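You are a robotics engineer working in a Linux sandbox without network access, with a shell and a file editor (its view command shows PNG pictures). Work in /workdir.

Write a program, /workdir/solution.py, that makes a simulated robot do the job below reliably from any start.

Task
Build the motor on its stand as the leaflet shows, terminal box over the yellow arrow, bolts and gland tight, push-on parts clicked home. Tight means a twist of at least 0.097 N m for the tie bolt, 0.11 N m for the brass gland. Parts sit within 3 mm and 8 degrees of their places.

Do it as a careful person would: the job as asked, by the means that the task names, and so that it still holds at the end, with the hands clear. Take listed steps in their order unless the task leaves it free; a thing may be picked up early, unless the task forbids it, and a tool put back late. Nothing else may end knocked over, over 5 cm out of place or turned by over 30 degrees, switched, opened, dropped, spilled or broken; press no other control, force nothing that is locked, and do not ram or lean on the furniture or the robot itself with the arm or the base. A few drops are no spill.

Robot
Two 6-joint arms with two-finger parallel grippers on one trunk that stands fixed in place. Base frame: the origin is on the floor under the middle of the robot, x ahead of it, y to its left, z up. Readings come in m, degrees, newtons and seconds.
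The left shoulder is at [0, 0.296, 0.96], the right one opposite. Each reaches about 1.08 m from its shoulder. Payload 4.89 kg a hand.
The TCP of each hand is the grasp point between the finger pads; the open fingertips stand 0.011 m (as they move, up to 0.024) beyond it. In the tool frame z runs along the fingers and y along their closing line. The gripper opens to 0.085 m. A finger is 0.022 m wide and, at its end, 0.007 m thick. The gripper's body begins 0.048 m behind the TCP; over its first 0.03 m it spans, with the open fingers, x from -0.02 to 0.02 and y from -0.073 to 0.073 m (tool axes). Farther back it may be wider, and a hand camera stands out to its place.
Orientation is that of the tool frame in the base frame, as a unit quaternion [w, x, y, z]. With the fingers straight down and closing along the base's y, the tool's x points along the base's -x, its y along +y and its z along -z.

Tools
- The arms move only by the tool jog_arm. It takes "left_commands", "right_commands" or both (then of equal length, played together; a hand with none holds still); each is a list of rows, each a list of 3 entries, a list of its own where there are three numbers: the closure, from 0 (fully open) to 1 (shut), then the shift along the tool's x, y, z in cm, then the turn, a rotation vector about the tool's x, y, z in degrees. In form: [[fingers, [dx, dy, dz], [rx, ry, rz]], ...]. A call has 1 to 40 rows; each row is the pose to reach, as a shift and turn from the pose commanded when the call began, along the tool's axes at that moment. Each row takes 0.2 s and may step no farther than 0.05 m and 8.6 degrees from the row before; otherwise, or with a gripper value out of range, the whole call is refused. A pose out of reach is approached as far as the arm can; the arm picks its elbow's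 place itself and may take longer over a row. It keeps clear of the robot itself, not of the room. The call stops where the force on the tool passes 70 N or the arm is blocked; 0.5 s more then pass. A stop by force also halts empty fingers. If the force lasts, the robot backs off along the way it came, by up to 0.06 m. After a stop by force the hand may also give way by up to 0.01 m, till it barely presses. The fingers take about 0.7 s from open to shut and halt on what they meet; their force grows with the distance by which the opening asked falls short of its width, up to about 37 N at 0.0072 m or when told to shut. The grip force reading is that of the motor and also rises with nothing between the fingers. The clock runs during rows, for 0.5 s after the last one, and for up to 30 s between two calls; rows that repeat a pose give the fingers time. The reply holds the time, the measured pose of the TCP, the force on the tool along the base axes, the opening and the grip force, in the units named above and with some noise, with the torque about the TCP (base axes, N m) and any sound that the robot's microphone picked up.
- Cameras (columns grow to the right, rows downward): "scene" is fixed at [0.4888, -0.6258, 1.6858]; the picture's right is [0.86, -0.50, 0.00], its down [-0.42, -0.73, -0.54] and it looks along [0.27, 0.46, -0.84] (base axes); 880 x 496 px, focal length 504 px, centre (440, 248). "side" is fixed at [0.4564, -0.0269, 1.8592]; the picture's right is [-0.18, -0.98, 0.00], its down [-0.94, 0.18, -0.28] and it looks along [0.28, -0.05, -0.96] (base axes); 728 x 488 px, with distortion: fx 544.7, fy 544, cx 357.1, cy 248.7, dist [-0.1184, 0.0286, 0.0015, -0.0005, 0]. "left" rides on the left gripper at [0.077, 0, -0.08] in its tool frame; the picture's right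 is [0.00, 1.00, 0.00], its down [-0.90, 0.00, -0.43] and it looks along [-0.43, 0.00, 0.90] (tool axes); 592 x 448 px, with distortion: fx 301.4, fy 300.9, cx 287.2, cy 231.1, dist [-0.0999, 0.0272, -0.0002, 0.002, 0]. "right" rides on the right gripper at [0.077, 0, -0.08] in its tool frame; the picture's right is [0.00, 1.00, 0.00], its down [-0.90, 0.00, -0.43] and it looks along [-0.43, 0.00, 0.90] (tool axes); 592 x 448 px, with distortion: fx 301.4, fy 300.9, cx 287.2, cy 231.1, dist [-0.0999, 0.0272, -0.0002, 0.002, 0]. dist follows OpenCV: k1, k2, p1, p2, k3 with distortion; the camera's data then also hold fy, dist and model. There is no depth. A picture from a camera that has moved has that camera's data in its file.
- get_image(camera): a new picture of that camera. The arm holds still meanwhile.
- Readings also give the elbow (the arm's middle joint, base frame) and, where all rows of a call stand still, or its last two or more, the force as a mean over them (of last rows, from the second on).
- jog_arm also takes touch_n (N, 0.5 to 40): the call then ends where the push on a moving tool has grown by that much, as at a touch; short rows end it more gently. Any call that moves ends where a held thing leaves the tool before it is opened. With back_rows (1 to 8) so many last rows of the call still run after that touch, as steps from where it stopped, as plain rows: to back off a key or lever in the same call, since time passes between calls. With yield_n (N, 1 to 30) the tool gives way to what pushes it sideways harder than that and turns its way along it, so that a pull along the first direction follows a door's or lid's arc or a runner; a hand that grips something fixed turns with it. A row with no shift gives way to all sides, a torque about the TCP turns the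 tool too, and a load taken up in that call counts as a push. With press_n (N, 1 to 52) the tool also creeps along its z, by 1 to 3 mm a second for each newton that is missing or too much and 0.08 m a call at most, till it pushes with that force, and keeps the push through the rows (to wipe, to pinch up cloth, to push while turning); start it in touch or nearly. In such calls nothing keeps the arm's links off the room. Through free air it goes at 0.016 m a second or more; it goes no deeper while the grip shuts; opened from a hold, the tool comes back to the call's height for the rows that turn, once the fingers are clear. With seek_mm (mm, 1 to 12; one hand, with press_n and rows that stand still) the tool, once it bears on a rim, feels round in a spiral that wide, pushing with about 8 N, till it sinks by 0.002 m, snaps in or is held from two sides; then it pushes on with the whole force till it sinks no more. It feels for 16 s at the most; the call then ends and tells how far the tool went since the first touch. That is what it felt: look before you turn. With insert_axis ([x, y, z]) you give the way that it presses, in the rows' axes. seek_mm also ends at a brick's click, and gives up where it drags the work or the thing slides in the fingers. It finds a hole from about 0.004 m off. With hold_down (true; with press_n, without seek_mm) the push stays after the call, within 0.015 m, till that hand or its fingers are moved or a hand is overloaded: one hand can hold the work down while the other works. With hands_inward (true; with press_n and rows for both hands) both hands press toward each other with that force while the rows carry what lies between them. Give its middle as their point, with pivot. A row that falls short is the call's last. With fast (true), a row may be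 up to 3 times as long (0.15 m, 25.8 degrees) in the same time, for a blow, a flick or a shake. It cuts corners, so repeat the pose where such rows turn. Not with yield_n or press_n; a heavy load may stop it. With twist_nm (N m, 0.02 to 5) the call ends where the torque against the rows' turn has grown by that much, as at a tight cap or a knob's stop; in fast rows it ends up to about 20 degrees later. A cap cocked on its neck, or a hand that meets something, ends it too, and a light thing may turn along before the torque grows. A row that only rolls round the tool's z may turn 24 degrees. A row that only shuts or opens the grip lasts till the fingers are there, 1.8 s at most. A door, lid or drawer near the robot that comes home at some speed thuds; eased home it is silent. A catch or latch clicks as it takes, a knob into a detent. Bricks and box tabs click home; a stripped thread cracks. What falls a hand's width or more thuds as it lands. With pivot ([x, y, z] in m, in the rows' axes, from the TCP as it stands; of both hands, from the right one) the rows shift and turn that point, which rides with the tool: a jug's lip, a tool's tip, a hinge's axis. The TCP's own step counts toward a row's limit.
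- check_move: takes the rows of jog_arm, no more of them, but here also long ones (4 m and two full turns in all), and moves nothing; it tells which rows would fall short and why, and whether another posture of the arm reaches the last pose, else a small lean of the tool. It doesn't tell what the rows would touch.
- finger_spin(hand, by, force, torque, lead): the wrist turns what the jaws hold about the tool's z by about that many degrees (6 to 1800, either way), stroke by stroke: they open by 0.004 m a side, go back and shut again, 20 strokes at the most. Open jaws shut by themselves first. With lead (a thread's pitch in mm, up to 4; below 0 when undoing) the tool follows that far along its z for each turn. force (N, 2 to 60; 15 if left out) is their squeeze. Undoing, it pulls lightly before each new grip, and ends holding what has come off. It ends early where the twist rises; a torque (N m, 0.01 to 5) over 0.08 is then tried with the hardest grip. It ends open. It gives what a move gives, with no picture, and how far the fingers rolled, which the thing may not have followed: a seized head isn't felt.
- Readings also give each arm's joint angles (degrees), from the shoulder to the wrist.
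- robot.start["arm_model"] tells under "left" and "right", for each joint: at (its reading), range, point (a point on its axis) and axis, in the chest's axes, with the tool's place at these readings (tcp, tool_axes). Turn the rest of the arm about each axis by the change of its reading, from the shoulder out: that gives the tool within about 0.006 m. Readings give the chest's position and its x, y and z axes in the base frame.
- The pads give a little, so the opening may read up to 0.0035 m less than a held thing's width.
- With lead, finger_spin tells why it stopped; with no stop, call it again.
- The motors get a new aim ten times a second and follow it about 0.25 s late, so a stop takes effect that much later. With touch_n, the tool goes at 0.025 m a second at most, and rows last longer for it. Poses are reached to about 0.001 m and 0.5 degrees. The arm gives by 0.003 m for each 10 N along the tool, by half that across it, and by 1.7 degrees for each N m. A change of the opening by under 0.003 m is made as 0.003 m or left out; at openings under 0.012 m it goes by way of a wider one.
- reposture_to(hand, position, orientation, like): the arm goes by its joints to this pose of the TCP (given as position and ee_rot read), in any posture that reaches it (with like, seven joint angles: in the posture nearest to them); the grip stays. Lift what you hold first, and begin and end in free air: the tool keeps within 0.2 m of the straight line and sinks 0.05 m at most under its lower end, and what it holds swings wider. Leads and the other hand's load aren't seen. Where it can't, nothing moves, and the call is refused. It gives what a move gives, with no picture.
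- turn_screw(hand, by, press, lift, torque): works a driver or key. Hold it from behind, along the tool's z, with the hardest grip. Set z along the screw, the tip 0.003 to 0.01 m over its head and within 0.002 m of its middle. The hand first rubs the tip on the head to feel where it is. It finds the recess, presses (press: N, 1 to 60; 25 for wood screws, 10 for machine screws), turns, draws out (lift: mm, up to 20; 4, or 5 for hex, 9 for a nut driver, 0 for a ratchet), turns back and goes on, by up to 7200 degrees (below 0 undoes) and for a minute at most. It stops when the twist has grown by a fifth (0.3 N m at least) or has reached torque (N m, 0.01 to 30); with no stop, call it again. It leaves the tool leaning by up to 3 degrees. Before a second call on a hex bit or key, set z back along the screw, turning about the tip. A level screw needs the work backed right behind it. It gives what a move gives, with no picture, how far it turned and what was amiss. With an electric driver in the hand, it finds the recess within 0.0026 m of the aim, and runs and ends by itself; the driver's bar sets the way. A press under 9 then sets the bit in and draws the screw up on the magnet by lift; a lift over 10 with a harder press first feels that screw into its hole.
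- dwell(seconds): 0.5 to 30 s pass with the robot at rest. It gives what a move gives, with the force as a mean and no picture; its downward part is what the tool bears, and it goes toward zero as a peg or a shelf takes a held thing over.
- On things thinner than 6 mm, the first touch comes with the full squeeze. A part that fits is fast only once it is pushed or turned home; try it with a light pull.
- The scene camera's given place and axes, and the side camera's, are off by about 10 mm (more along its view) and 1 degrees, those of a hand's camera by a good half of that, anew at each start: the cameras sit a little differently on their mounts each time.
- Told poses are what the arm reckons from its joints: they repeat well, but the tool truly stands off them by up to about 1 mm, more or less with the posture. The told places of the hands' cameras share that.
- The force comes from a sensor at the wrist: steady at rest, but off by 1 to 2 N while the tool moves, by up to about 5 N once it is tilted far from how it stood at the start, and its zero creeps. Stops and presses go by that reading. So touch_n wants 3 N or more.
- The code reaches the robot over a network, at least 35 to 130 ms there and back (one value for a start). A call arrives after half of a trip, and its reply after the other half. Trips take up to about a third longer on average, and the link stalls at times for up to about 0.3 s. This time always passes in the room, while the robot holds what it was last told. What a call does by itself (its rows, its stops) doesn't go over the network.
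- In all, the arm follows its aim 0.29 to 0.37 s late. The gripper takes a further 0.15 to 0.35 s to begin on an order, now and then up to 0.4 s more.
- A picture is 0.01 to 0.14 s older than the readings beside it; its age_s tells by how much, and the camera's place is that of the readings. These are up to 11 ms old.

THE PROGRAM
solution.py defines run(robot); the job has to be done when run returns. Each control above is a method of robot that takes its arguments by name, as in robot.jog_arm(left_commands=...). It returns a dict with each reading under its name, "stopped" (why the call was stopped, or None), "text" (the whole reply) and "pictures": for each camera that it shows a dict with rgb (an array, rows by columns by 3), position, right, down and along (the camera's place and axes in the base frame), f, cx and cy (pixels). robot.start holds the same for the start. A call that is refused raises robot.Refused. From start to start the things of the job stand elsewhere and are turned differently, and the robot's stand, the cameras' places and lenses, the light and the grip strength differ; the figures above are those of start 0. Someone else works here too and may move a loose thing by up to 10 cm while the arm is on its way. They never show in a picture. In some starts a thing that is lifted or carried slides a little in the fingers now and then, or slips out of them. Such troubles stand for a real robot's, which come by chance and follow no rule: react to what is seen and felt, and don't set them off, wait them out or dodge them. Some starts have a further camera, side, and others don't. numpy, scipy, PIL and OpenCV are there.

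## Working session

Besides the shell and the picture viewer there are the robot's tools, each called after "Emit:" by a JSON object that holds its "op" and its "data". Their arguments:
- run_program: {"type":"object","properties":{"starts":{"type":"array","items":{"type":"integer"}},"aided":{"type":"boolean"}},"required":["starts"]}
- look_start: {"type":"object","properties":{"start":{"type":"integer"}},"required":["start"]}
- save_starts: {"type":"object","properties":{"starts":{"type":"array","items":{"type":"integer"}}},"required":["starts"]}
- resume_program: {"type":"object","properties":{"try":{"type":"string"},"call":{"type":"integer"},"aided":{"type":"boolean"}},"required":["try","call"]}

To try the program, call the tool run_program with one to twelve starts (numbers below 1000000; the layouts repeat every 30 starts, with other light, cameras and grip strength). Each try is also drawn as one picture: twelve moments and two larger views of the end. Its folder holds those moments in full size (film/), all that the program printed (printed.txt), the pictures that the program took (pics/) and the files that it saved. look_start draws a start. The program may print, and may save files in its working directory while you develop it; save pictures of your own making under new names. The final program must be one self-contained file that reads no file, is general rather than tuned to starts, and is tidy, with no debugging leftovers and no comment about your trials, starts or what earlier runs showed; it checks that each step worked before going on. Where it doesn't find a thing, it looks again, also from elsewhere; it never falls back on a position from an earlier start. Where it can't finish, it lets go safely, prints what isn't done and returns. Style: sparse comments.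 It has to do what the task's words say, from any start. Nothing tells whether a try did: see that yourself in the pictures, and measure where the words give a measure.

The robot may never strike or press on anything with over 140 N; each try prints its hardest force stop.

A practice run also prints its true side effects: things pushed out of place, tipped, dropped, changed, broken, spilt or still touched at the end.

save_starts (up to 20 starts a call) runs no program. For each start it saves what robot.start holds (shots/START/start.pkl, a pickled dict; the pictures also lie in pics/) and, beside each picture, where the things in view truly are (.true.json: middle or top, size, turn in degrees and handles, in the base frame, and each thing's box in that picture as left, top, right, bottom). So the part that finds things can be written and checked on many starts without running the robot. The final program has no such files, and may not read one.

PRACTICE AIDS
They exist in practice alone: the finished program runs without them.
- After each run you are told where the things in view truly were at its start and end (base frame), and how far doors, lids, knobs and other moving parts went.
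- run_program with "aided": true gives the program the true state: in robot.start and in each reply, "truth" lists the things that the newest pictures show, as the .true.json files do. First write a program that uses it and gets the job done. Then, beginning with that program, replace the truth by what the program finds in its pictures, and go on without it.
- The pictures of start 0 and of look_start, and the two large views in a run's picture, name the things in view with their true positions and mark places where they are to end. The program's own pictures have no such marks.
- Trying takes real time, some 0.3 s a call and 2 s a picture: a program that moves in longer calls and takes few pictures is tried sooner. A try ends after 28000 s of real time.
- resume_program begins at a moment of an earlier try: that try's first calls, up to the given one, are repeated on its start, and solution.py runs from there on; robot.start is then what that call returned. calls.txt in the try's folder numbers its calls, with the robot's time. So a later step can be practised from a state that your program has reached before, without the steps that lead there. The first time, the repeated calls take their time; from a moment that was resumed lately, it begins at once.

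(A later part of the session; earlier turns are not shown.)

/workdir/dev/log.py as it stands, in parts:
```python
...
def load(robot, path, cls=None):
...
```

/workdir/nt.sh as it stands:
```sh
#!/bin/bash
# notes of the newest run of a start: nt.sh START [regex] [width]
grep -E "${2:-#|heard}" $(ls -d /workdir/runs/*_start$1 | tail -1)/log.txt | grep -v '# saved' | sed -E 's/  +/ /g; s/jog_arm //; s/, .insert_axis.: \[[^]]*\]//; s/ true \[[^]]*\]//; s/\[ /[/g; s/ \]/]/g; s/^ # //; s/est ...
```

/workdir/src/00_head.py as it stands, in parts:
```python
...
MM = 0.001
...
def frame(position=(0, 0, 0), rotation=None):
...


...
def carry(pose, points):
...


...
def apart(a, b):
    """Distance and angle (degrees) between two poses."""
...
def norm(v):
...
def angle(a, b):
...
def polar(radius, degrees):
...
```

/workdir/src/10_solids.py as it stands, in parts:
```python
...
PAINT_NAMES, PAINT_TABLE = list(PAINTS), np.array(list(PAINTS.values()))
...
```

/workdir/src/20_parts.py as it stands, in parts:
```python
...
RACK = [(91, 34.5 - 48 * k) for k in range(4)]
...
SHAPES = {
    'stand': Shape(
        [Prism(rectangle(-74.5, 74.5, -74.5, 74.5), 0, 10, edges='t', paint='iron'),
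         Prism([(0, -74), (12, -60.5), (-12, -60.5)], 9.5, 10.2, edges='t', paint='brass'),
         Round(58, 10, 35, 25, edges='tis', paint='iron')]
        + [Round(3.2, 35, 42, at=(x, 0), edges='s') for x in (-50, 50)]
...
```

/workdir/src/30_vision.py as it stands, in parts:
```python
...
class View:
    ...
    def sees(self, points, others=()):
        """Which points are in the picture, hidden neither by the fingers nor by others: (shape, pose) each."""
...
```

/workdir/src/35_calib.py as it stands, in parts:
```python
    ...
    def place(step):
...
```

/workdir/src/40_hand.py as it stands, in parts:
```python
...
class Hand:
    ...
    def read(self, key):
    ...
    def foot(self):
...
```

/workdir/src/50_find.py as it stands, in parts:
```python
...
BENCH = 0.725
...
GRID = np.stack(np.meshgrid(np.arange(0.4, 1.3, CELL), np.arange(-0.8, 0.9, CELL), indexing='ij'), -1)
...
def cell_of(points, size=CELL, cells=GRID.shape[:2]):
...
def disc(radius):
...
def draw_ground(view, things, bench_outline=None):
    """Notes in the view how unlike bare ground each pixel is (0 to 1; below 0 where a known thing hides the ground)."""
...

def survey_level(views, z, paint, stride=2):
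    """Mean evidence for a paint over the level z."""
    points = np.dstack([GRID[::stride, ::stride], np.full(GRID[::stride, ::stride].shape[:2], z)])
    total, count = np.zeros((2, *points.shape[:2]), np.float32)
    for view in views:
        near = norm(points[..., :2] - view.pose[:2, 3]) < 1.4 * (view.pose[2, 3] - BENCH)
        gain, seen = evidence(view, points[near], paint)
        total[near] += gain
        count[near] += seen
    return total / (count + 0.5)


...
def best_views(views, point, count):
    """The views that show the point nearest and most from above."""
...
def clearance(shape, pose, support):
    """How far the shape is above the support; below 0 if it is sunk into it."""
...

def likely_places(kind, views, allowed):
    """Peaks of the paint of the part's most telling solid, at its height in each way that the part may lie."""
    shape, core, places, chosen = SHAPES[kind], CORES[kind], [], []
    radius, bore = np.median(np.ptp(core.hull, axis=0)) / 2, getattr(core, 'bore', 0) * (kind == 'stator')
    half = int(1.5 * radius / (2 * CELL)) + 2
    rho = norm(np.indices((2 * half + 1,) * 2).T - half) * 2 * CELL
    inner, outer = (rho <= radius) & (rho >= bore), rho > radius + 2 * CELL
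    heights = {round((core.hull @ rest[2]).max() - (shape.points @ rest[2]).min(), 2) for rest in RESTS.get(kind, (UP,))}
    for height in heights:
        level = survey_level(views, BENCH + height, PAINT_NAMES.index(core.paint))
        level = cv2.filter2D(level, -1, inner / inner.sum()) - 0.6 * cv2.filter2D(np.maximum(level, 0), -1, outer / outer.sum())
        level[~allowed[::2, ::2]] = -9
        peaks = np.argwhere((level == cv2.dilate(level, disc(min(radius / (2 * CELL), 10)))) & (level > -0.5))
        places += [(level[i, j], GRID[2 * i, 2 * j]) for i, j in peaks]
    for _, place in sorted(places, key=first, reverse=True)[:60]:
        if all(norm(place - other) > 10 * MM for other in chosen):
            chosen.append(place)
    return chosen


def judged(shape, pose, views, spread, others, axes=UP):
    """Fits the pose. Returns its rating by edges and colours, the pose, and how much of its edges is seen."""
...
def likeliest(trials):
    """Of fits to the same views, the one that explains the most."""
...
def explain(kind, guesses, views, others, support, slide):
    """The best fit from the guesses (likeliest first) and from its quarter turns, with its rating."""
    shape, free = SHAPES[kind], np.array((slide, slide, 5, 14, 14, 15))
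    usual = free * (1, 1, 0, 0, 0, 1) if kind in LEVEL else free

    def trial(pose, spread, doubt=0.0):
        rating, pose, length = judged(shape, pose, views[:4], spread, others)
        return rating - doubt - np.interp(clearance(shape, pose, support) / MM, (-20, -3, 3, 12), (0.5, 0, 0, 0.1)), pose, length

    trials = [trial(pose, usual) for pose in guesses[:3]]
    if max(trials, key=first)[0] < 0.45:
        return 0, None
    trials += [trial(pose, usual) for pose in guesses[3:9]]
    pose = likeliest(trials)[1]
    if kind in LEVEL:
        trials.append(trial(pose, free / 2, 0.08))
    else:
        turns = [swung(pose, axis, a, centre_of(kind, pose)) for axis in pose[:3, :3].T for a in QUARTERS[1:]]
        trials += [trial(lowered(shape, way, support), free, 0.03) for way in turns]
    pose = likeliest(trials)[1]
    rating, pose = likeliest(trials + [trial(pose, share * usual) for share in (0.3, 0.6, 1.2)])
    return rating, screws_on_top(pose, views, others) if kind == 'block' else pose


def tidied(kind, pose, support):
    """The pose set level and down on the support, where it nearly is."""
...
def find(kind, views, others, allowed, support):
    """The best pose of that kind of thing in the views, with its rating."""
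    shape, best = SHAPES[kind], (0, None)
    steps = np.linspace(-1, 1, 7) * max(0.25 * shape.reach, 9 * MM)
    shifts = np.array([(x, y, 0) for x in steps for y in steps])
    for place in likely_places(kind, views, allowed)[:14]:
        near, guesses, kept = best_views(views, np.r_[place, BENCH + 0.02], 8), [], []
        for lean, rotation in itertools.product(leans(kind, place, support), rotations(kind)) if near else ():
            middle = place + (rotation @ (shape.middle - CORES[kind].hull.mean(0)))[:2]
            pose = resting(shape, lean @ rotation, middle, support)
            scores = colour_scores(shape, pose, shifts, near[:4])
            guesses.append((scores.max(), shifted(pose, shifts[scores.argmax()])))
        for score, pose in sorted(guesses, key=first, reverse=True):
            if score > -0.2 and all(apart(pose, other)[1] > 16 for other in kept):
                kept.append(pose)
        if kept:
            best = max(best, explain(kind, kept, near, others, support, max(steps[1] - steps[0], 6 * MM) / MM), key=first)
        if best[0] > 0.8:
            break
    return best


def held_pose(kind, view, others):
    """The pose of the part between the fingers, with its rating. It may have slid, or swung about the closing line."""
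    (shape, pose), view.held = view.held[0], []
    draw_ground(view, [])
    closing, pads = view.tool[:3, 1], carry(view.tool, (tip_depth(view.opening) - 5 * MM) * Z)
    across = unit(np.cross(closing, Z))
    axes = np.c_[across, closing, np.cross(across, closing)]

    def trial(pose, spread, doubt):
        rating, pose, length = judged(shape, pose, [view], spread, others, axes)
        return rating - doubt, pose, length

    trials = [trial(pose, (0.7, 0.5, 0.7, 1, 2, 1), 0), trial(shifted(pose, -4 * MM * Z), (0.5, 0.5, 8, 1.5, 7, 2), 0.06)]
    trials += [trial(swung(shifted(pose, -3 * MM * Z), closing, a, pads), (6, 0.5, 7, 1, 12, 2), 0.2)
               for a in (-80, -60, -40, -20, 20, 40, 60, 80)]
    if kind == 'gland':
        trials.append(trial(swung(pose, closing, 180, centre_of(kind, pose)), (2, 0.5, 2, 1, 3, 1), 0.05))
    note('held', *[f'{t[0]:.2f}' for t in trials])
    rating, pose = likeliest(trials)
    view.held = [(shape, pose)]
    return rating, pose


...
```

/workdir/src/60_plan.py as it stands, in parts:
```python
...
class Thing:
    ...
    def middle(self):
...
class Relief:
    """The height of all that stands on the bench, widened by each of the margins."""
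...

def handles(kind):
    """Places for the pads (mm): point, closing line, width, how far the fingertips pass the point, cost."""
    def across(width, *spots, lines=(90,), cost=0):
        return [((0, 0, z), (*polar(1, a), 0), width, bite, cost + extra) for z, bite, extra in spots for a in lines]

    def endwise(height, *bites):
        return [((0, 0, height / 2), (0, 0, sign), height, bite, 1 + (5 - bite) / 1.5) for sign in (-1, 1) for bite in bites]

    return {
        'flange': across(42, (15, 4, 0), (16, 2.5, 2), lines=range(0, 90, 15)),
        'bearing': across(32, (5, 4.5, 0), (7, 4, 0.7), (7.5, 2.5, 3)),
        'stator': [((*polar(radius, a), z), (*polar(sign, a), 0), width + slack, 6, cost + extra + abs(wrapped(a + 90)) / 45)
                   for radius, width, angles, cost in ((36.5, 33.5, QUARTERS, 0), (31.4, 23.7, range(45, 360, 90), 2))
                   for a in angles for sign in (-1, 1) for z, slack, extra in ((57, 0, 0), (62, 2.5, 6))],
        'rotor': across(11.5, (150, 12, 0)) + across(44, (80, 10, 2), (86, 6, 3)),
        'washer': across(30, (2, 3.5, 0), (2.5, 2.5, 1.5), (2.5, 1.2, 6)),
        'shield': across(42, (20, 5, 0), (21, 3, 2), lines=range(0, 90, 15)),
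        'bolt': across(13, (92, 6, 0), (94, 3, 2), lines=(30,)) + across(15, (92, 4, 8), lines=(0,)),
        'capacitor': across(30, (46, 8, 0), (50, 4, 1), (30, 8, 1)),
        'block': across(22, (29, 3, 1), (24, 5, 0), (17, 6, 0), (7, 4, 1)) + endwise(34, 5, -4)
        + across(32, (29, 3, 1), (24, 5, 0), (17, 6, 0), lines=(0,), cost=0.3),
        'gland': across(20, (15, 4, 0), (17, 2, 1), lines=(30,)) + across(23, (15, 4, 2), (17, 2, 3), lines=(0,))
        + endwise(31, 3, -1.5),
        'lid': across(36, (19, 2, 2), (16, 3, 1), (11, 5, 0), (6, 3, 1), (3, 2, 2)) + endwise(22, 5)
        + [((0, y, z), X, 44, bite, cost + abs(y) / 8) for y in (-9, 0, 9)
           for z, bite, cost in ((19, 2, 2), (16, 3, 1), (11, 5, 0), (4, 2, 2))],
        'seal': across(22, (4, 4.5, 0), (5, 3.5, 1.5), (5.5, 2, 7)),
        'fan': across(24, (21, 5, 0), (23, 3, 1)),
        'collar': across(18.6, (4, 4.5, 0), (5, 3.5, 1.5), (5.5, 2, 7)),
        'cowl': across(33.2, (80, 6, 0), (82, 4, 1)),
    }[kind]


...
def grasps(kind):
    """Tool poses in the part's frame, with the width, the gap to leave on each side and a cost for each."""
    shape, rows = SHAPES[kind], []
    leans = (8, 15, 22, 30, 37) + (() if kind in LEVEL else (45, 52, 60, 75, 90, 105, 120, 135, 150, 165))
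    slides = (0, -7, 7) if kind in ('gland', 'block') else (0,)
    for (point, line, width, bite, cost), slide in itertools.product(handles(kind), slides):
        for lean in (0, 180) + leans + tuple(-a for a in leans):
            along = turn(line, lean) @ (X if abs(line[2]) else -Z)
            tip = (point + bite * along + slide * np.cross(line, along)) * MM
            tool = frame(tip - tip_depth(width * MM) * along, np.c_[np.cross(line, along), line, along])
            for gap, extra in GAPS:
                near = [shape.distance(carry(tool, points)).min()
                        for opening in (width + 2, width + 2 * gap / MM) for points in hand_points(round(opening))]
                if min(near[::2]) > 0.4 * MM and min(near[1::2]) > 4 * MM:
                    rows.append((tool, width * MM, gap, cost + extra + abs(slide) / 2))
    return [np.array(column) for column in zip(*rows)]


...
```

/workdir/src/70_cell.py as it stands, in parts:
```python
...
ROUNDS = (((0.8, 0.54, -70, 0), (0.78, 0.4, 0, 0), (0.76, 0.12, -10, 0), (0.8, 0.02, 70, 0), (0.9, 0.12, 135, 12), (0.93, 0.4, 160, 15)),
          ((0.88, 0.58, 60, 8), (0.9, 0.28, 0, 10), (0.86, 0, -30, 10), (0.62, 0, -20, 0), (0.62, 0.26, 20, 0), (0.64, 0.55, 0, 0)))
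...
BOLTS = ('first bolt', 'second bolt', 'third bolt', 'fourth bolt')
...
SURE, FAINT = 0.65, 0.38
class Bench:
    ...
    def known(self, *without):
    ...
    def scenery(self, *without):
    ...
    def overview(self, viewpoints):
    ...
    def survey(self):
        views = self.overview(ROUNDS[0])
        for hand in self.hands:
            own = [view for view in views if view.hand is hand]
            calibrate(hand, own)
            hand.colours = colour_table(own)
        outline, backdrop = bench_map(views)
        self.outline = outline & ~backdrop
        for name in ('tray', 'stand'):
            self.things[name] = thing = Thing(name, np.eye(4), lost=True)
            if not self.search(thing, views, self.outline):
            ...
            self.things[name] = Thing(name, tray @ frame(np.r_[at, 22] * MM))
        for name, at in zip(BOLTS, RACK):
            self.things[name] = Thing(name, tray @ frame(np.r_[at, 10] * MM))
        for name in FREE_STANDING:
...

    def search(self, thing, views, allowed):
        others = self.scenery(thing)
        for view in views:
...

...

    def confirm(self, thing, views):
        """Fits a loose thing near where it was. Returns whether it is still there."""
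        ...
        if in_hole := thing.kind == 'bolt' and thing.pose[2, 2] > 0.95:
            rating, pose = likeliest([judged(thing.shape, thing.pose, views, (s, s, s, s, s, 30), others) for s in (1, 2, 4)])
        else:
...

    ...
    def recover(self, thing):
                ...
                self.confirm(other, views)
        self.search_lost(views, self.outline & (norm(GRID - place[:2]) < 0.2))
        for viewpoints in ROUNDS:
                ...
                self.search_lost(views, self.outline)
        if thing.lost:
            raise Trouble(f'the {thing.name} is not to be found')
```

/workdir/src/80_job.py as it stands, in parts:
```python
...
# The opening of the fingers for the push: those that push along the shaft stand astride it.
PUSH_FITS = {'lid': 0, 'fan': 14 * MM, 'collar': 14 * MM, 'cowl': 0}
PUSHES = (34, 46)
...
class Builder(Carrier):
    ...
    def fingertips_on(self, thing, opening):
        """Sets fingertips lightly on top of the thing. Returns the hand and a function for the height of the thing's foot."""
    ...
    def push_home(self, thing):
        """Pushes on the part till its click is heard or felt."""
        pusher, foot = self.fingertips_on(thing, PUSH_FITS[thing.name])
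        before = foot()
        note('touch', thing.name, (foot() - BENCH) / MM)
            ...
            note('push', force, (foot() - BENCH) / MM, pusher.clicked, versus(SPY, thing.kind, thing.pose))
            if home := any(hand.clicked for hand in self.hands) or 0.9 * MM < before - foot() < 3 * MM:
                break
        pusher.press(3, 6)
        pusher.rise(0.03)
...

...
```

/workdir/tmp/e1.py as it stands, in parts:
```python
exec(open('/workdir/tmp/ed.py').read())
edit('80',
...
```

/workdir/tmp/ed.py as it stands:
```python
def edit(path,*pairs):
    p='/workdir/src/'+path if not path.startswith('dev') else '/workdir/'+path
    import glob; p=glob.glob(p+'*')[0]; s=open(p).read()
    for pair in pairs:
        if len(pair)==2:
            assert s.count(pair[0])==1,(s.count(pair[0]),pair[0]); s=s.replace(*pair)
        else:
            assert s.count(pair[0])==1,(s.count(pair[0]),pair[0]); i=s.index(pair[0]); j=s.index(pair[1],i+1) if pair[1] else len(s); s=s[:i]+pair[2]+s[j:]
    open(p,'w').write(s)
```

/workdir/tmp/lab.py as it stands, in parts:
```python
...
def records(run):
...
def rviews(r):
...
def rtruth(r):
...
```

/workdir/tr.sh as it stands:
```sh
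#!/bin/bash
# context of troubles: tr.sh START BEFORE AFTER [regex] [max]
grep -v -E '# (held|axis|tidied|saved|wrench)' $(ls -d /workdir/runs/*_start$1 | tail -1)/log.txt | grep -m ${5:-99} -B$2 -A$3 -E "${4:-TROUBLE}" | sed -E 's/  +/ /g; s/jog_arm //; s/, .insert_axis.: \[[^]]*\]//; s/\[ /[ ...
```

View /workdir/tmp/a.png

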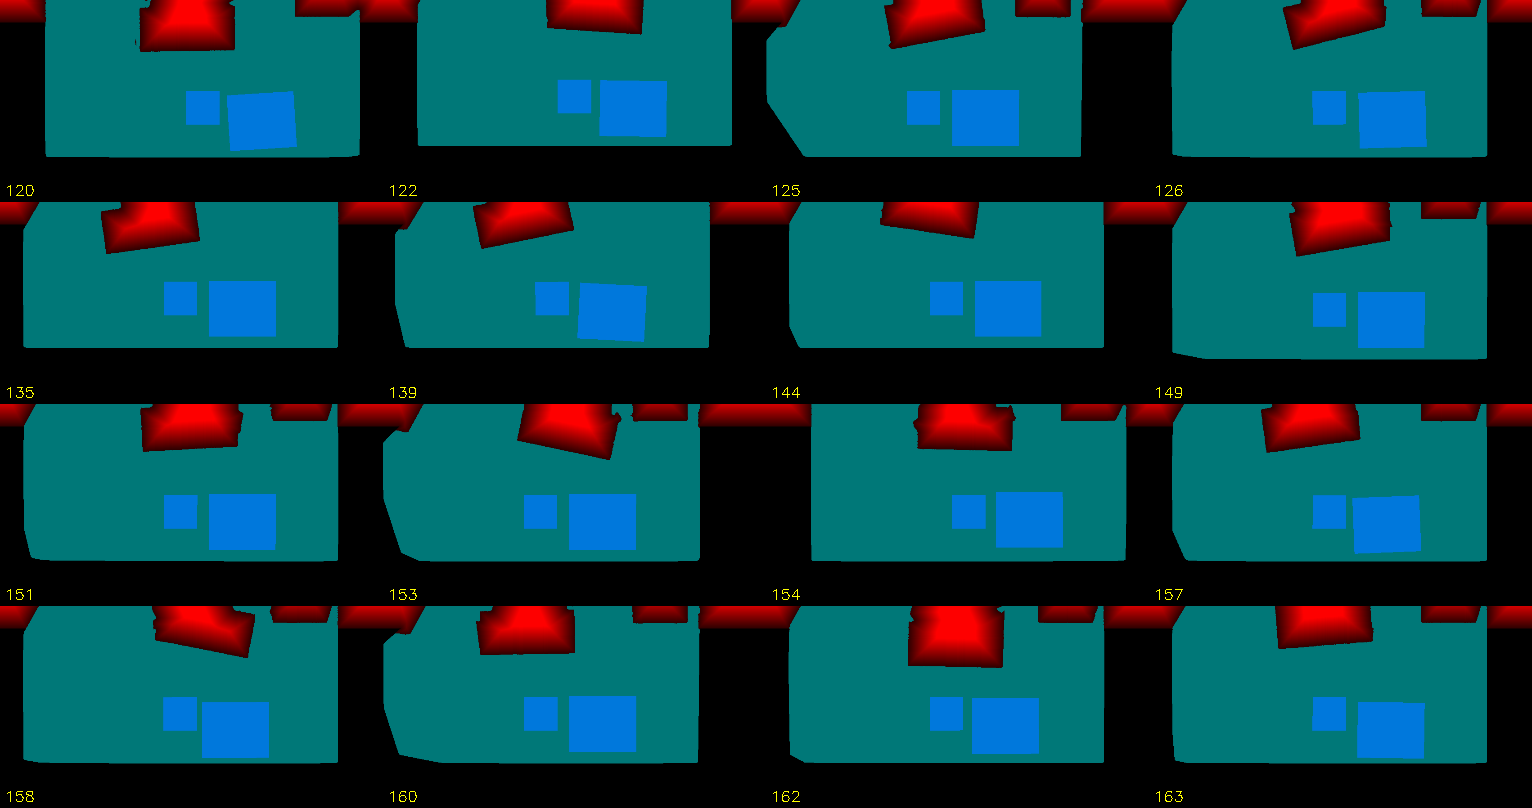

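```bash
cd /workdir; ./tr.sh 153 9 1 'first bolt slipped' 1 | cut -c1-210; grep -n thud runs/028_start153/log.txt | sed -E 's/  +/ /g' | cut -c1-140; grep -n -E 'GAVE|DROP' runs/028_start153/log.txt | cut -c1-50 | tr '\n' ';'; python tmp/pics.py 028_start153 2 3 62 63 | tail -1;
```

```text
223 image left 66
confirm first bolt 0.93 pics 65,66 e [1.3 0.8 -0.] tilt 1.0/0 yaw 27.5/-90.0 true [870. -40. 784.] [10. 109.]
plan first bolt left 1.85 lean 8 width 13 8.0 8.0 direct [855.3 164.6 776.]
224 452s l 8 p [868.2 -37.8 876.1] F [-0.9 -0.1 -0.5] o 28.5 g 0 
225 455s l 9 p [868.3 -38. 876.3] F [-0.5 -0.4 -0.2] o 28.5 g 0 
226 459s l 14 {'touch_n': 7} p [867.3 -38.1 846.] F [-0.6 -0.3 -0.3] o 28.5 g 0 
227 460s l 1 p [867.2 -38.2 846.1] F [-0.9 -0.5 0.] o 13.1 g 33 
228 461s l 2 p [867.2 -38.2 846.1] F [-0.9 -0.4 -0.1] o 13.1 g 33 
229 463s l 9 p [867.5 -38.4 891.6] F [-1.2 -0.2 -0.7] o 0.0 g 25 row 6: the held thing left the tool; the commanded pose is now the measured one 
TROUBLE the first bolt slipped out of the fingers
230 468s l 23 p [450.4 620.2 1031.3] F [-0.5 -0.3 -0.3] o 0.0 g 24 
1227:877 1950s jog_arm r 6 p [ 686.5 -311.2 809.8] F [ 0.4 -0.3 -0.7] o 39.7 g 0 heard: thud | stops so far: 1, the hardest at 79 N
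1229:878 1956s jog_arm r 13 p [ 876.9 -413. 803.2] F [ 0.7 0.1 -0.4] o 39.7 g 0 heard: thud, thud, thud | stops so far: 1, the hardest at 79
207:   # DROP rotor from [820.6 201.1 807.2] [(arr;243:   # DROP second bearing from [821.3 200.7 919;281:   # DROP washer from [821.  200.6 919.9] [(ar;400:   # GAVE UP first bolt;418:   # DROP second bolt from [870.1 -87.1 735. ];494:   # GAVE UP second bolt;601:   # DROP capacitor from [817.6 204.8 927. ] [;684:   # DROP block from [ 625.2 -152.4  752.8] [(;921:   # GAVE UP lid;1263:   # DROP fan from [ 677.8 -321.8  761.6] [];1265:   # GAVE UP seal;1443:   # GAVE UP collar;1464:   # DROP cowl from [792.5 585.9 751.1] [];1728:   # GAVE UP cowl;006_left.png 009_left.png 240_left.png 253_left.png 
```

View /workdir/runs/028_start153/film.png

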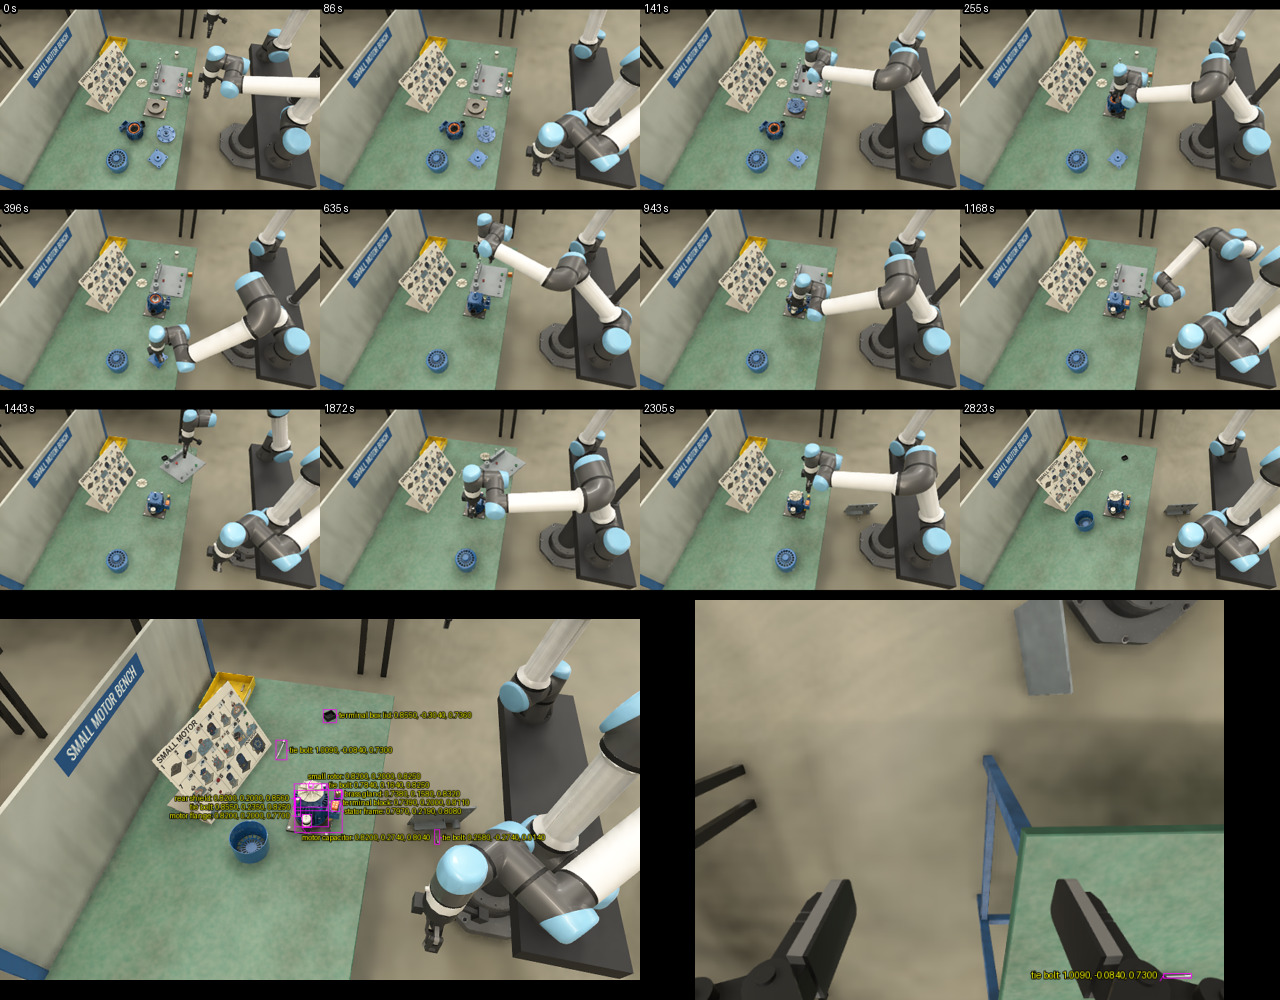

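```bash
cd /workdir; for f in runs/028*/log.txt; do grep -H -B5 'left the tool' $f | grep -v -E '# (held|tidied)|image' | sed -E 's/  +/ /g; s/runs.028_start//; s/.log.txt//; s/jog_arm //; s/the commanded pose is now the measured one//; s/ pics.*tilt/ tilt/' | cut -c1-150; done | grep -B3 -E '^(158|162|163|154|160|151|157):' | grep -v '^--' | head -60
```

```text
151- # touch collar 181.09
151-789 1684s l 8 {'press_n': 34, 'insert_axis': [-0.01, -0.0, 1.0]} p [822.9 98.9 937.1] F [-1.4 0. 33.1] o 16.0 g 20 
151- # push 34 178.89 False no truth
151:790 1686s l 6 {'press_n': 3, 'insert_axis': [0.01, -0.0, 1.0]} p [822.3 98.6 937.3] F [ 0.9 -0.8 2.2] o 14.8 g 2 row 6 (left hand): the held thing
157-688 1435s l 8 {'press_n': 34, 'insert_axis': [-0.0, -0.0, 1.0]} p [821. 99. 934.9] F [-2.3 0.3 32.3] o 20.3 g 7 heard: snap
157- # push 34 176.69 True no truth
157-689 1437s l 6 {'press_n': 3, 'insert_axis': [0.01, 0.0, 1.0]} p [820.7 99.1 936.2] F [-1.5 -0.1 4.4] o 10.7 g 1 
157:690 1438s l 6 p [820.2 99.1 952.8] F [-0.2 -0.3 -0.7] o 13.6 g 0 row 3 (left hand): the held thing left the tool;  
158-635 1436s r 13 {'touch_n': 7} p [735.2 15. 756.5] F [ 0.1 0.1 -0.7] o 46.8 g 0 
158-636 1437s r 1 p [735.4 14.7 756.7] F [ 0.1 0.4 -1.4] o 31.7 g 43 
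158-637 1438s r 2 p [735.4 14.7 756.7] F [-0.2 0.3 -1.2] o 31.7 g 43 
158:638 1440s r 6 p [735.3 14.8 781.7] F [ 0.3 -0.2 -1.2] o 0.0 g 33 row 6 (right hand): the held thing left the tool;  
162-113 238s l 6 p [907.2 144.1 920.8] F [-0.1 0.1 -5.2] o 11.1 g 36 
162- # grip rotor 1.1 turned 0.41 [ 0.7 -0.1 0.6] tilt 0.4/0 yaw -14.9/-140.0 true [913. 143. 847.] [ 35. 210.]
162-115 240s l 4 p [907.2 144.4 922.9] F [ 0. -0.1 -5.4] o 11.1 g 36 
162:116 242s l 7 p [ 890.1 105.3 1014.3] F [0.1 0.4 0.6] o 0.0 g 30 row 5 (left hand): the held thing left the tool;  
162-557 1230s l 6 p [643.7 118.7 812.2] F [ 1.3 1.4 -0.9] o 30.0 g 36 
162- # grip capacitor 0.96 turned 0.73 [ 0.7 -0.5 -0.6] tilt 0.6/0 yaw -14.9/-149.0 true [644. 119. 778.] [24. 81.]
162-559 1232s l 4 p [644.1 118.7 829.3] F [ 1.1 1.6 -0.7] o 30.0 g 36 
162:560 1234s l 14 p [732.2 111.7 923.1] F [ 0.8 1.8 -0.6] o 0.0 g 26 row 7 (left hand): the held thing left the tool;  heard: thud
163-94 207s l 7 p [783.3 101.2 865.9] F [ 0. -0.2 0.1] o 45.6 g 0 
163- # DROP stator from [818.4 98.8 795.3] [(array([799., 119., 817.]), 4)]
163- # TROUBLE the stator slipped out of the fingers
163:95 210s l 16 p [783.3 98.5 893.1] F [ 0. -0.8 0. ] o 0.0 g 31 row 12 (left hand): the held thing left the tool;  
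163: # TROUBLE the left arm was stopped on its way: stopped in row 12 (left hand): the held thing left the tool; 
163-738 1616s l 9 p [819.1 101.3 944.7] F [-0.4 -0.2 0. ] o 34.0 g 0 
163- # DROP seal from [820.6 99.3 919.5] [(array([818., 104., 912.]), 50)]
163- # TROUBLE the seal slipped out of the fingers
163:739 1618s l 4 p [818.8 100.6 949.8] F [-0.7 -0.5 -0.3] o 0.0 g 33 row 4 (left hand): the held thing left the tool;  
163: # TROUBLE the left arm was stopped on its way: stopped in row 4 (left hand): the held thing left the tool; 
```

```bash
cd /workdir; for k in lid fan collar cowl; do for f in runs/02[78]*/log.txt; do grep -A2 "# touch $k" $f | grep -v '^--' | sed -E 's/  +/ /g' | awk -v n=${f:14:3} '/# touch/{t=$4} /jog_arm/{for(i=1;i<=NF;i++) if($i=="o") o=$(i+1)} /# push/{printf "%s:%s>%s%s/o%s ", n,t,$4,substr($5,1,1),o}'; done; echo " <- $k"; done; grep -B42 '# touch collar' runs/028_start151/log.txt | grep -E 'heard|DROP|seated' | cut -c1-150
```

```text
120:87.36>85.66T/o0.0 122:87.06>85.26T/o0.0 125:86.96>85.36T/o0.0 126:87.76>85.76T/o0.0 135:87.06>85.16T/o0.0 139:86.86>85.26T/o0.0 144:87.66>85.96T/o0.0 149:87.46>85.66T/o0.0 151:86.46>84.66T/o0.0 154:85.76>85.36T/o0.0 157:87.06>85.66T/o0.0 162:87.16>85.56T/o0.0 163:87.16>85.26T/o0.0  <- lid
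120:152.77>151.25T/o13.7 122:152.56>150.73T/o14.0 125:151.79>150.69T/o14.0 126:152.69>151.19T/o14.1 139:152.17>150.93T/o14.1 144:153.13>151.33T/o14.3 149:152.49>150.69T/o14.8 151:151.09>149.99T/o14.4 153:152.29>150.59T/o14.7 154:152.36>150.84T/o14.5 157:151.89>150.59T/o14.5 158:151.99>150.7T/o13.7 162:152.19>150.79T/o14.1  <- fan
120:179.49>177.5T/o14.4 122:179.26>177.83T/o12.9 125:178.99>177.29T/o14.4 126:179.59>177.99T/o14.5 139:178.89>177.19T/o14.4 144:179.79>177.89T/o14.3 149:179.29>175.59T/o27.6 151:181.09>178.89F/o16.0 154:179.09>177.29T/o14.7 157:179.09>176.69T/o20.3 158:179.19>177.49T/o14.0 163:179.09>177.29T/o14.4  <- collar
120:127.05>125.51T/o0.0 122:127.2>125.91T/o0.0 125:125.96>124.76T/o0.0 126:127.55>125.91T/o0.0 139:126.13>125.01T/o0.0 144:127.34>125.91T/o0.0 149:126.84>125.73T/o0.0 151:126.13>124.7T/o0.0 154:126.73>125.1T/o0.0 157:126.65>125.33T/o0.0 158:126.93>125.5T/o0.0 162:126.83>125.4T/o0.0 163:126.85>125.33T/o0.0  <- cowl
   # DROP collar from [821.4  99.5 920.4] []
   # seated collar 0.89 [1.1 0.3 1.2] pics 204,205 no truth
```

```bash
cd /workdir; grep -h -E '# confirm .* bolt' runs/02[78]*/log.txt | awk '{print $5}' | sort -n | tr '\n' ' '; echo; ./nt.sh 154 '# (confirm|search|DROP|TROUBLE|plan)' 150 | grep -A22 'DROP washer' | sed -E 's/ yaw [^ ]*//' | cut -c1-120; for n in 163 162; do ./nt.sh $n '# (search|plan) (fan|collar)' 150 | head -4; done
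```

```text
0 0.78 0.79 0.8 0.8 0.8 0.81 0.81 0.81 0.82 0.82 0.83 0.83 0.83 0.83 0.84 0.85 0.85 0.85 0.85 0.86 0.86 0.87 0.87 0.87 0.88 0.88 0.88 0.89 0.89 0.89 0.91 0.91 0.91 0.91 0.91 0.92 0.92 0.92 0.93 0.93 0.93 0.93 0.93 0.93 0.94 0.94 0.94 0.94 0.95 0.95 0.96 0.96 0.96 0.96 0.97 0.97 0.97 0.97 0.97 0.97 0.97 0.97 0.97 0.98 0.98 0.98 0.98 0.99 0.99 1.0 1.0 1.01 1.02 
DROP washer from [802.4 56.2 949.2] [(array([806., 42., 850.]), 0)]
TROUBLE the washer slipped out of the fingers
search washer 1.0 pics 64,65,66 e [-0.1 -84.2 -112.9] tilt 0.5/0 [123. 127.]
plan washer left inf lean 0 width 30 8.0 8.0 direct [821.1 -0.4 857.6]
TROUBLE there is no way to move the washer
search washer 0.83 pics 67,68,69 e [74.1 -274.6 -112.5] tilt 4.4/0 [123. 127.]
plan washer left inf lean 0 width 30 8.0 8.0 direct [821.1 -0.4 857.6]
plan first bolt left inf lean 0 width 13 8.0 8.0 direct [692. 239.5 731.4]
TROUBLE there is no way to move the first bolt
plan washer right 22.0 lean 0 width 30 8.0 8.0 direct [821.1 -0.4 859.6]
confirm washer 0 pics 70,71 NONE
confirm collar 1.1 pics 72,73,74 no truth
confirm second bolt 0.83 pics 72,73,74 e [0.3 0.5 0.4] tilt 0.6/0 [10. 109.]
confirm third bolt 0.85 pics 72,73,74 e [0.4 0.2 0.5] tilt 0.1/0 [10. 109.]
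search washer 0.91 pics 72,73,74 e [195.7 -342.6 -121.9] tilt 9.6/0 [123. 127.]
search first bolt 0.87 pics 72,73,74 e [-9.7 219.4 -3.5] tilt 171.6/0 [10. 109.]
plan washer left inf lean 0 width 30 8.0 8.0 direct [821.1 -0.4 857.6]
TROUBLE there is no way to move the washer
plan shield left 1.78 lean 8 width 42 8.0 8.0 direct [821.1 -0.4 843.]
confirm shield 1.05 pics 75,76 e [0.6 0. -0.2] tilt 0.0/0 [0. 26.]
plan shield left 1.78 lean 8 width 42 8.0 8.0 direct [821.1 -0.4 843.]
DROP shield from [821.5 -1.1 920.] [(array([821., -1., 862.]), 5)]
TROUBLE the shield slipped out of the fingers
search fan 1.25 pics 10,11,12 no truth
plan fan right 3.38 lean 15 width 24 8.0 8.0 direct [820.6 99.5 878.]
plan fan right 3.38 lean 15 width 24 8.0 8.0 direct [820.6 99.5 878.]
search fan 1.28 pics 281,282,283 no truth
search fan 1.27 pics 10,11,12 no truth
plan fan right 3.55 lean 15 width 24 8.0 8.0 direct [820.7 100.2 878.]
plan fan right 3.55 lean 15 width 24 8.0 8.0 direct [820.7 100.2 878.]
plan collar left 6.38 lean 8 width 19 8.0 8.0 direct [820.7 100.2 909.5]
```

```bash
cd /workdir; cat > tmp/e2.py <<'E'
exec(open('/workdir/tmp/ed.py').read())
edit('50',
 ("def survey_level(views, z, paint, stride=2):","    total, count",'''def survey_level(views, heights, paint):
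    """Mean evidence for a paint at those heights, over every second cell."""
    points = np.dstack([GRID, heights])[::2, ::2]
'''),
 ("def likely_places(kind, views, allowed):","def likely_places(kind, views, allowed, support):"),
 ("level = survey_level(views, BENCH + height, PAINT_NAMES.index(core.paint))","level = survey_level(views, support + height, PAINT_NAMES.index(core.paint))"),
 ("    for place in likely_places(kind, views, allowed)[:14]:\n        near, guesses, kept = best_views(views, np.r_[place, BENCH + 0.02], 8), [], []",
  "    for place in likely_places(kind, views, allowed, support)[:14]:\n        near, guesses, kept = best_views(views, np.r_[place, support[cell_of(place)] + 0.02], 8), [], []"),
 ("        return rating - doubt - np.interp(clearance(shape, pose, support) / MM, (-20, -3, 3, 12), (0.5, 0, 0, 0.1)), pose, length",
  """        points = carry(pose, shape.points[::len(shape.points) // 60 + 1])
        doubt += np.interp(max(view.sees(points, others).mean() for view in views[:4]), (0.2, 0.55), (0.8, 0))
        doubt += np.interp(clearance(shape, pose, support) / MM, (-20, -3, 3, 12), (0.5, 0, 0, 0.1))
        return rating - doubt - 0.25 * (kind == 'bolt'), pose, length"""),
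 ('''"""The best fit from the guesses (likeliest first) and from its quarter turns, with its rating."""''',
  '''"""The best fit from the guesses (likeliest first) and from its quarter turns, with its rating.
    Doubted are poses that are hidden, sunk or afloat, and bolts, since any long edge looks like one."""'''),
 ("def held_pose(kind, view, others):",'''def upright_bolt(pose, views, others):
    return likeliest([judged(SHAPES['bolt'], pose, views, (s, s, s, s, s, 30), others) for s in (1, 2, 4)])


def held_pose(kind, view, others):'''))
edit('70',
 ("    def search(self, thing, views, allowed):","    def confirm",'''    def search(self, thing, views, allowed, perched=False):
        """Looks for a thing on the bench and its plates or, if perched, on top of the known things."""
        others, support = self.scenery(thing), self.support
        if perched:
            support = Relief(0 * self.ground + BENCH, others).bare[::2, ::2].astype(float)
            allowed = allowed & (cv2.dilate(support - self.support, disc(3)) > 5 * MM)
        for view in views:
            draw_ground(view, *([[]] if perched else [others, self.outline]))
        rating, pose = find(thing.kind, views, others, allowed, support)
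        for hole in self.rack() if thing.kind == 'bolt' else ():
            near = best_views(views, hole[:3, 3] + 0.09 * Z, 4)
            if near and all(apart(hole, other.pose)[0] > 0.01 for other in self.known() if other.kind == 'bolt'):
                rating, pose = max((rating, pose), upright_bolt(hole, near, others), key=first)
        note('search', thing, pose, rating, views=views)
        if rating > SURE + 0.1 * perched:
            thing.pose, thing.lost, thing.seen_by = tidied(thing.kind, pose, support), False, None
        return not thing.lost

    def search_lost(self, views, allowed, perched=False):
        return all([self.search(thing, views, allowed, perched) for thing in self.things.values() if thing.lost])

    def rack(self):
        return [self.things['tray'].pose @ frame(np.r_[at, 10] * MM) for at in RACK]

'''),
 ("        for name, at in zip(BOLTS, RACK):\n            self.things[name] = Thing(name, tray @ frame(np.r_[at, 10] * MM))","        for name, hole in zip(BOLTS, self.rack()):\n            self.things[name] = Thing(name, hole)"),
 ("likeliest([judged(thing.shape, thing.pose, views, (s, s, s, s, s, 30), others) for s in (1, 2, 4)])","upright_bolt(thing.pose, views, others)"),
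 ("        self.search_lost(views, self.outline & (norm(GRID - place[:2]) < 0.2))","        if thing.lost:\n            raise",'''        allowed, rounds = self.outline & (norm(GRID - place[:2]) < 0.2), list(ROUNDS)
        while not any(self.search_lost(views, allowed, perched) for perched in (False, True)) and rounds:
            views, allowed = views + self.overview(rounds.pop(0)), self.outline
'''))
edit('60',
 ("def handles(kind):","    return {",'''def handles(kind):
    """Places for the pads (mm): point, closing line, width, how far the fingertips pass the point and stand beside it, cost."""
    usual = (0, -7, 7) if kind in ('gland', 'block') else (0,)

    def across(width, *spots, lines=(90,), cost=0, slides=usual):
        return [((0, 0, z), (*polar(1, a), 0), width, bite, slide, cost + extra)
                for z, bite, extra in spots for a in lines for slide in slides]

    def endwise(height, *bites):
        return [((0, 0, height / 2), (0, 0, sign), height, bite, slide, 1 + (5 - bite) / 1.5)
                for sign in (-1, 1) for bite in bites for slide in usual]

'''),
 ("width + slack, 6, cost + extra","width + slack, 6, 0, cost + extra"),
 ("+ across(15, (92, 4, 8), lines=(0,)),","+ across(15, (92, 4, 8), lines=(0,))\n        + across(15, (92, 3, 8), lines=(0,), slides=(-8.5, 8.5)) + across(13, (92, 3, 8), lines=(30,), slides=(-8.5, 8.5)),"),
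 ("X, 44, bite, cost + abs(y) / 8)","X, 44, bite, 0, cost + abs(y) / 8)"),
 ("    slides = (0, -7, 7) if kind in ('gland', 'block') else (0,)\n    for (point, line, width, bite, cost), slide in itertools.product(handles(kind), slides):","    for point, line, width, bite, slide, cost in handles(kind):"))
edit('80',
 ("            if home := any(hand.clicked for hand in self.hands) or 0.9 * MM < before - foot() < 3 * MM:\n                break\n",
  "            if home := any(hand.clicked for hand in self.hands):\n                break\n        home |= 0.9 * MM < before - foot() < 3 * MM and pusher.opening < opening + 1 * MM\n"),
 ("        pusher, foot = self.fingertips_on(thing, PUSH_FITS[thing.name])\n        before = foot()","        pusher, foot = self.fingertips_on(thing, PUSH_FITS[thing.name])\n        before, opening = foot(), pusher.opening"),
 ("'collar': 14 * MM","'collar': 13 * MM"))
E
python tmp/e2.py; cat > tmp/f2.py <<'E'
exec(open('/workdir/tmp/lab.py').read())
cv2.setNumThreads(1)
def note(*a,**k):
    global last
    if a[0]=='search': last=a[2:]
def fake(r):
    b=object.__new__(Builder); d=np.load(r['run']+'/big.npz'); b.ground,b.support,b.outline=d['ground'],d['support'],d['outline']
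    st=pickle.load(open(sorted(glob.glob(r['run']+'/state*.pkl'))[0],'rb')); b.hands=[]
    for h in st['hands']:
        o=object.__new__(Hand); o.__dict__.update(h); o.load=None; b.hands.append(o)
    b.things={n:Thing(n,p) for n,p in r['things'].items()}
    for n,t in b.things.items():
        if norm(t.pose[:2,3]-b.things['stand'].pose[:2,3])<0.1 and t.pose[2,3]>BENCH+0.011 and t.pose[2,2]>0.99: t.loose=False
    b.things[r['name']]=t=Thing(r['name'],r['before'],True)
    return b,t
def one(a):
    run,i=a; r=records(run)[i]; b,t=fake(r); views=rviews(r); t0=time.time()
    allowed=b.outline&(norm(GRID-t.middle[:2])<0.2) if len(views)<=3 else b.outline
    s=f"{run[-3:]} {i} {r['name']} n{len(views)} old {r['rest'][0]:.2f}"
    for perched in (False,True):
        ok=b.search(t,views,allowed,perched); s+=f' | {last[1]:.2f}'
        if ok:
            T=rtruth(dict(r,pose=t.pose)); s+=f" at {(t.middle/MM).round()} tilt {angle(t.pose[:3,2],Z):.0f}"+(f" err {norm(t.middle-T['centre'])/MM:.0f}" if T else '')
            pickle.dump(t.pose,open(f'/workdir/tmp/f2_{run[-3:]}_{i}.pk','wb')); break
    return s+f' {time.time()-t0:.0f}s'
if __name__=='__main__':
    jobs=[]
    for run in sorted(glob.glob(f'/workdir/runs/{sys.argv[1]}_*')):
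        run=run.split('/')[-1]; count=collections.Counter()
        for i,r in enumerate(records(run)):
            if r['tag']=='search' and r['call']>60 and not (run.endswith('153') and i>100):
                count[r['name'],len(r['views'])]+=1
                if count[r['name'],len(r['views'])]<=1: jobs.append((run,i))
    import multiprocessing as mp
    with mp.Pool(2) as P:
        for s in P.imap(one,jobs): print(s,flush=True)
E
time python tmp/f2.py 028
```

```text
151 67 fourth bolt n3 old 1.13 | 0.88 at [935. -21. 731.] tilt 90 err 2 4s
151 76 capacitor n3 old 1.25 | 1.25 at [649.  17. 753.] tilt 0 err 1 3s
151 112 seal n3 old 0.00 | 0.00 | 0.00 2s
151 113 seal n15 old 1.30 | 1.30 at [1079.  159.  729.] tilt 0 err 2 3s
151 119 fan n3 old 1.23 | 1.23 at [ 790. -271.  749.] tilt 0 2s
153 52 first bolt n3 old 0.71 | 0.89 at [869. -43. 784.] tilt 0 err 2 10s
153 61 second bolt n3 old 0.51 | 0.88 at [869. -43. 784.] tilt 0 err 2 8s
153 62 second bolt n15 old 0.66 | 0.89 at [869. -43. 784.] tilt 0 err 2 9s
153 87 block n3 old 1.22 | 1.22 at [ 617. -144.  742.] tilt 0 err 0 3s
154 31 rotor n3 old 0.88 | 0.88 at [ 864. -164.  823.] tilt 0 err 1 5s
154 46 washer n3 old 1.00 | 0.00 | 0.99 at [806.  42. 847.] tilt 0 err 3 4s
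154 53 first bolt n3 old 0.87 | 0.91 at [ 880. -234.  784.] tilt 0 err 1 8s
154 100 third bolt n3 old 1.09 | 0.84 at [930.  96. 731.] tilt 90 err 2 3s
154 112 capacitor n3 old 0.84 | 0.50 | 1.04 at [847. -30. 883.] tilt 0 err 1 10s
154 122 gland n3 old 0.86 | 0.00 | 0.00 2s
154 124 gland n15 old 0.00 | 0.00 | 0.00 8s
154 125 gland n27 old 0.00 | 0.00 | 0.00 9s
154 153 fan n3 old 1.17 | 1.17 at [943. 241. 739.] tilt 0 2s
158 59 second bolt n3 old 0.74 | 0.82 at [ 842. -159.  784.] tilt 0 err 1 8s
158 62 second bolt n15 old 0.78 | 0.88 at [ 842. -159.  784.] tilt 0 err 1 9s
158 89 fourth bolt n3 old 1.02 | 0.77 at [649. 308. 731.] tilt 90 err 2 8s
158 93 capacitor n3 old 1.00 | 0.00 | 0.49 12s
158 102 block n3 old 1.24 | 1.24 at [645.  47. 742.] tilt 0 err 0 2s
158 115 gland n3 old 1.09 | 1.09 at [738.  14. 737.] tilt 97 err 1 3s
158 126 lid n3 old 0.68 | 0.68 at [744.  40. 754.] tilt 65 err 842 7s
158 152 cowl n3 old 1.18 | 1.18 at [935. 236. 769.] tilt 0 1s
160 46 second bearing n3 old 1.00 | 0.00 | 1.13 at [832. 220. 850.] tilt 9 err 0 2s
160 56 second bearing n15 old 0.00 | 0.00 | 1.02 at [832. 220. 850.] tilt 8 err 1 4s
160 57 second bearing n27 old 0.80 | 0.00 | 1.04 at [833. 220. 850.] tilt 8 err 1 6s
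162 28 rotor n3 old 0.88 | 0.88 at [950.  21. 747.] tilt 90 err 2 4s
162 34 lid n3 old 1.30 | 1.30 at [ 850. -372.  736.] tilt 0 err 0 2s
162 50 second bearing n3 old 1.27 | 0.00 | 0.00 1s
162 63 washer n3 old 0.90 | 0.57 | 0.00 3s
162 87 second bolt n3 old 1.14 | 0.89 at [985. 163. 731.] tilt 90 err 1 3s
162 105 capacitor n3 old 1.21 | 1.21 at [642.  85. 740.] tilt 90 err 1 2s
162 125 gland n3 old 0.86 | 0.00 | 0.00 3s
162 135 seal n3 old 1.08 | 1.08 at [824.  29. 746.] tilt 90 err 1 2s
162 147 collar n3 old 0.97 | 0.00 | 1.31 at [838. -47. 784.] tilt 0 4s
162 150 collar n15 old 0.00 | 0.00 | 1.27 at [838. -48. 784.] tilt 5 5s
162 151 collar n27 old 0.64 | 0.64 | 1.26 at [837. -48. 784.] tilt 0 21s
162 154 cowl n3 old 1.17 | 1.17 at [897. 434. 769.] tilt 0 1s
163 36 rotor n3 old 0.80 | 0.80 at [ 704. -253.  757.] tilt 90 err 1 10s
163 88 block n3 old 1.32 | 1.32 at [918. -64. 742.] tilt 0 err 0 3s
163 104 gland n3 old 0.00 | 0.00 | 0.00 3s
163 105 gland n15 old 0.00 | 0.00 | 0.00 5s
163 106 gland n27 old 0.00 | 0.00 | 0.00 6s
163 125 seal n3 old 0.00 | 0.00 | 0.80 at [820. 103. 905.] tilt 23 err 7 6s
163 126 seal n15 old 1.00 | 0.00 | 1.18 at [820. 105. 909.] tilt 54 err 4 6s
163 130 seal n27 old 0.78 | 0.00 | 1.20 at [820. 105. 908.] tilt 57 err 4 8s
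163 139 cowl n3 old 0.00 | 0.00 | 0.00 0s
163 140 fan n3 old 1.28 | 1.28 at [754.   9. 738.] tilt 180 2s
163 141 cowl n15 old 1.14 | 1.14 at [772. 467. 769.] tilt 0 2s
real	2m22.505s
user	4m40.592s
sys	0m0.992s
```

```bash
cd /workdir; grep -n "perched" src/70_cell.py | head -3; cat > tmp/d1.py <<'E'
exec(open('/workdir/tmp/f2.py').read().split("if __name__")[0])
r=records('028_start162')[50]; b,t=fake(r); views=rviews(r)
print(r['pose'][:3,3]/MM, r['before'][:3,3]/MM, rtruth(r)['centre'])
others=b.scenery(t)
for v in views: draw_ground(v,others,b.outline)
allowed=b.outline&(norm(GRID-t.middle[:2])<0.2)
print([(p/MM).round() for p in likely_places('bearing',views,allowed,b.support)[:14]])
print([v.sees(carry(r['pose'],SHAPES['bearing'].points),others).mean() for v in views])
print(explain('bearing',[r['pose']],views,others,b.support,5)[0])
E
python tmp/d1.py
```

```text
89:    def search(self, thing, views, allowed, perched=False):
90:        """Looks for a thing on the bench and its plates or, if perched, on top of the known things."""
92:        if perched:
[818.4 -94.8 734.2] [869.8  78.8 943.2] [0.818, -0.094, 0.74]
[array([704., 104.]), array([756., 104.]), array([832., 104.]), array([792., 120.]), array([784., 104.]), array([816., 120.]), array([704.,  88.]), array([780.,  72.]), array([816., 152.]), array([816., 104.]), array([832.,  56.]), array([792., 136.]), array([776.,  88.]), array([832., 144.])]
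[np.float64(0.4258720930232558), np.float64(0.6162790697674418), np.float64(0.6017441860465116)]
1.266821448205369
```

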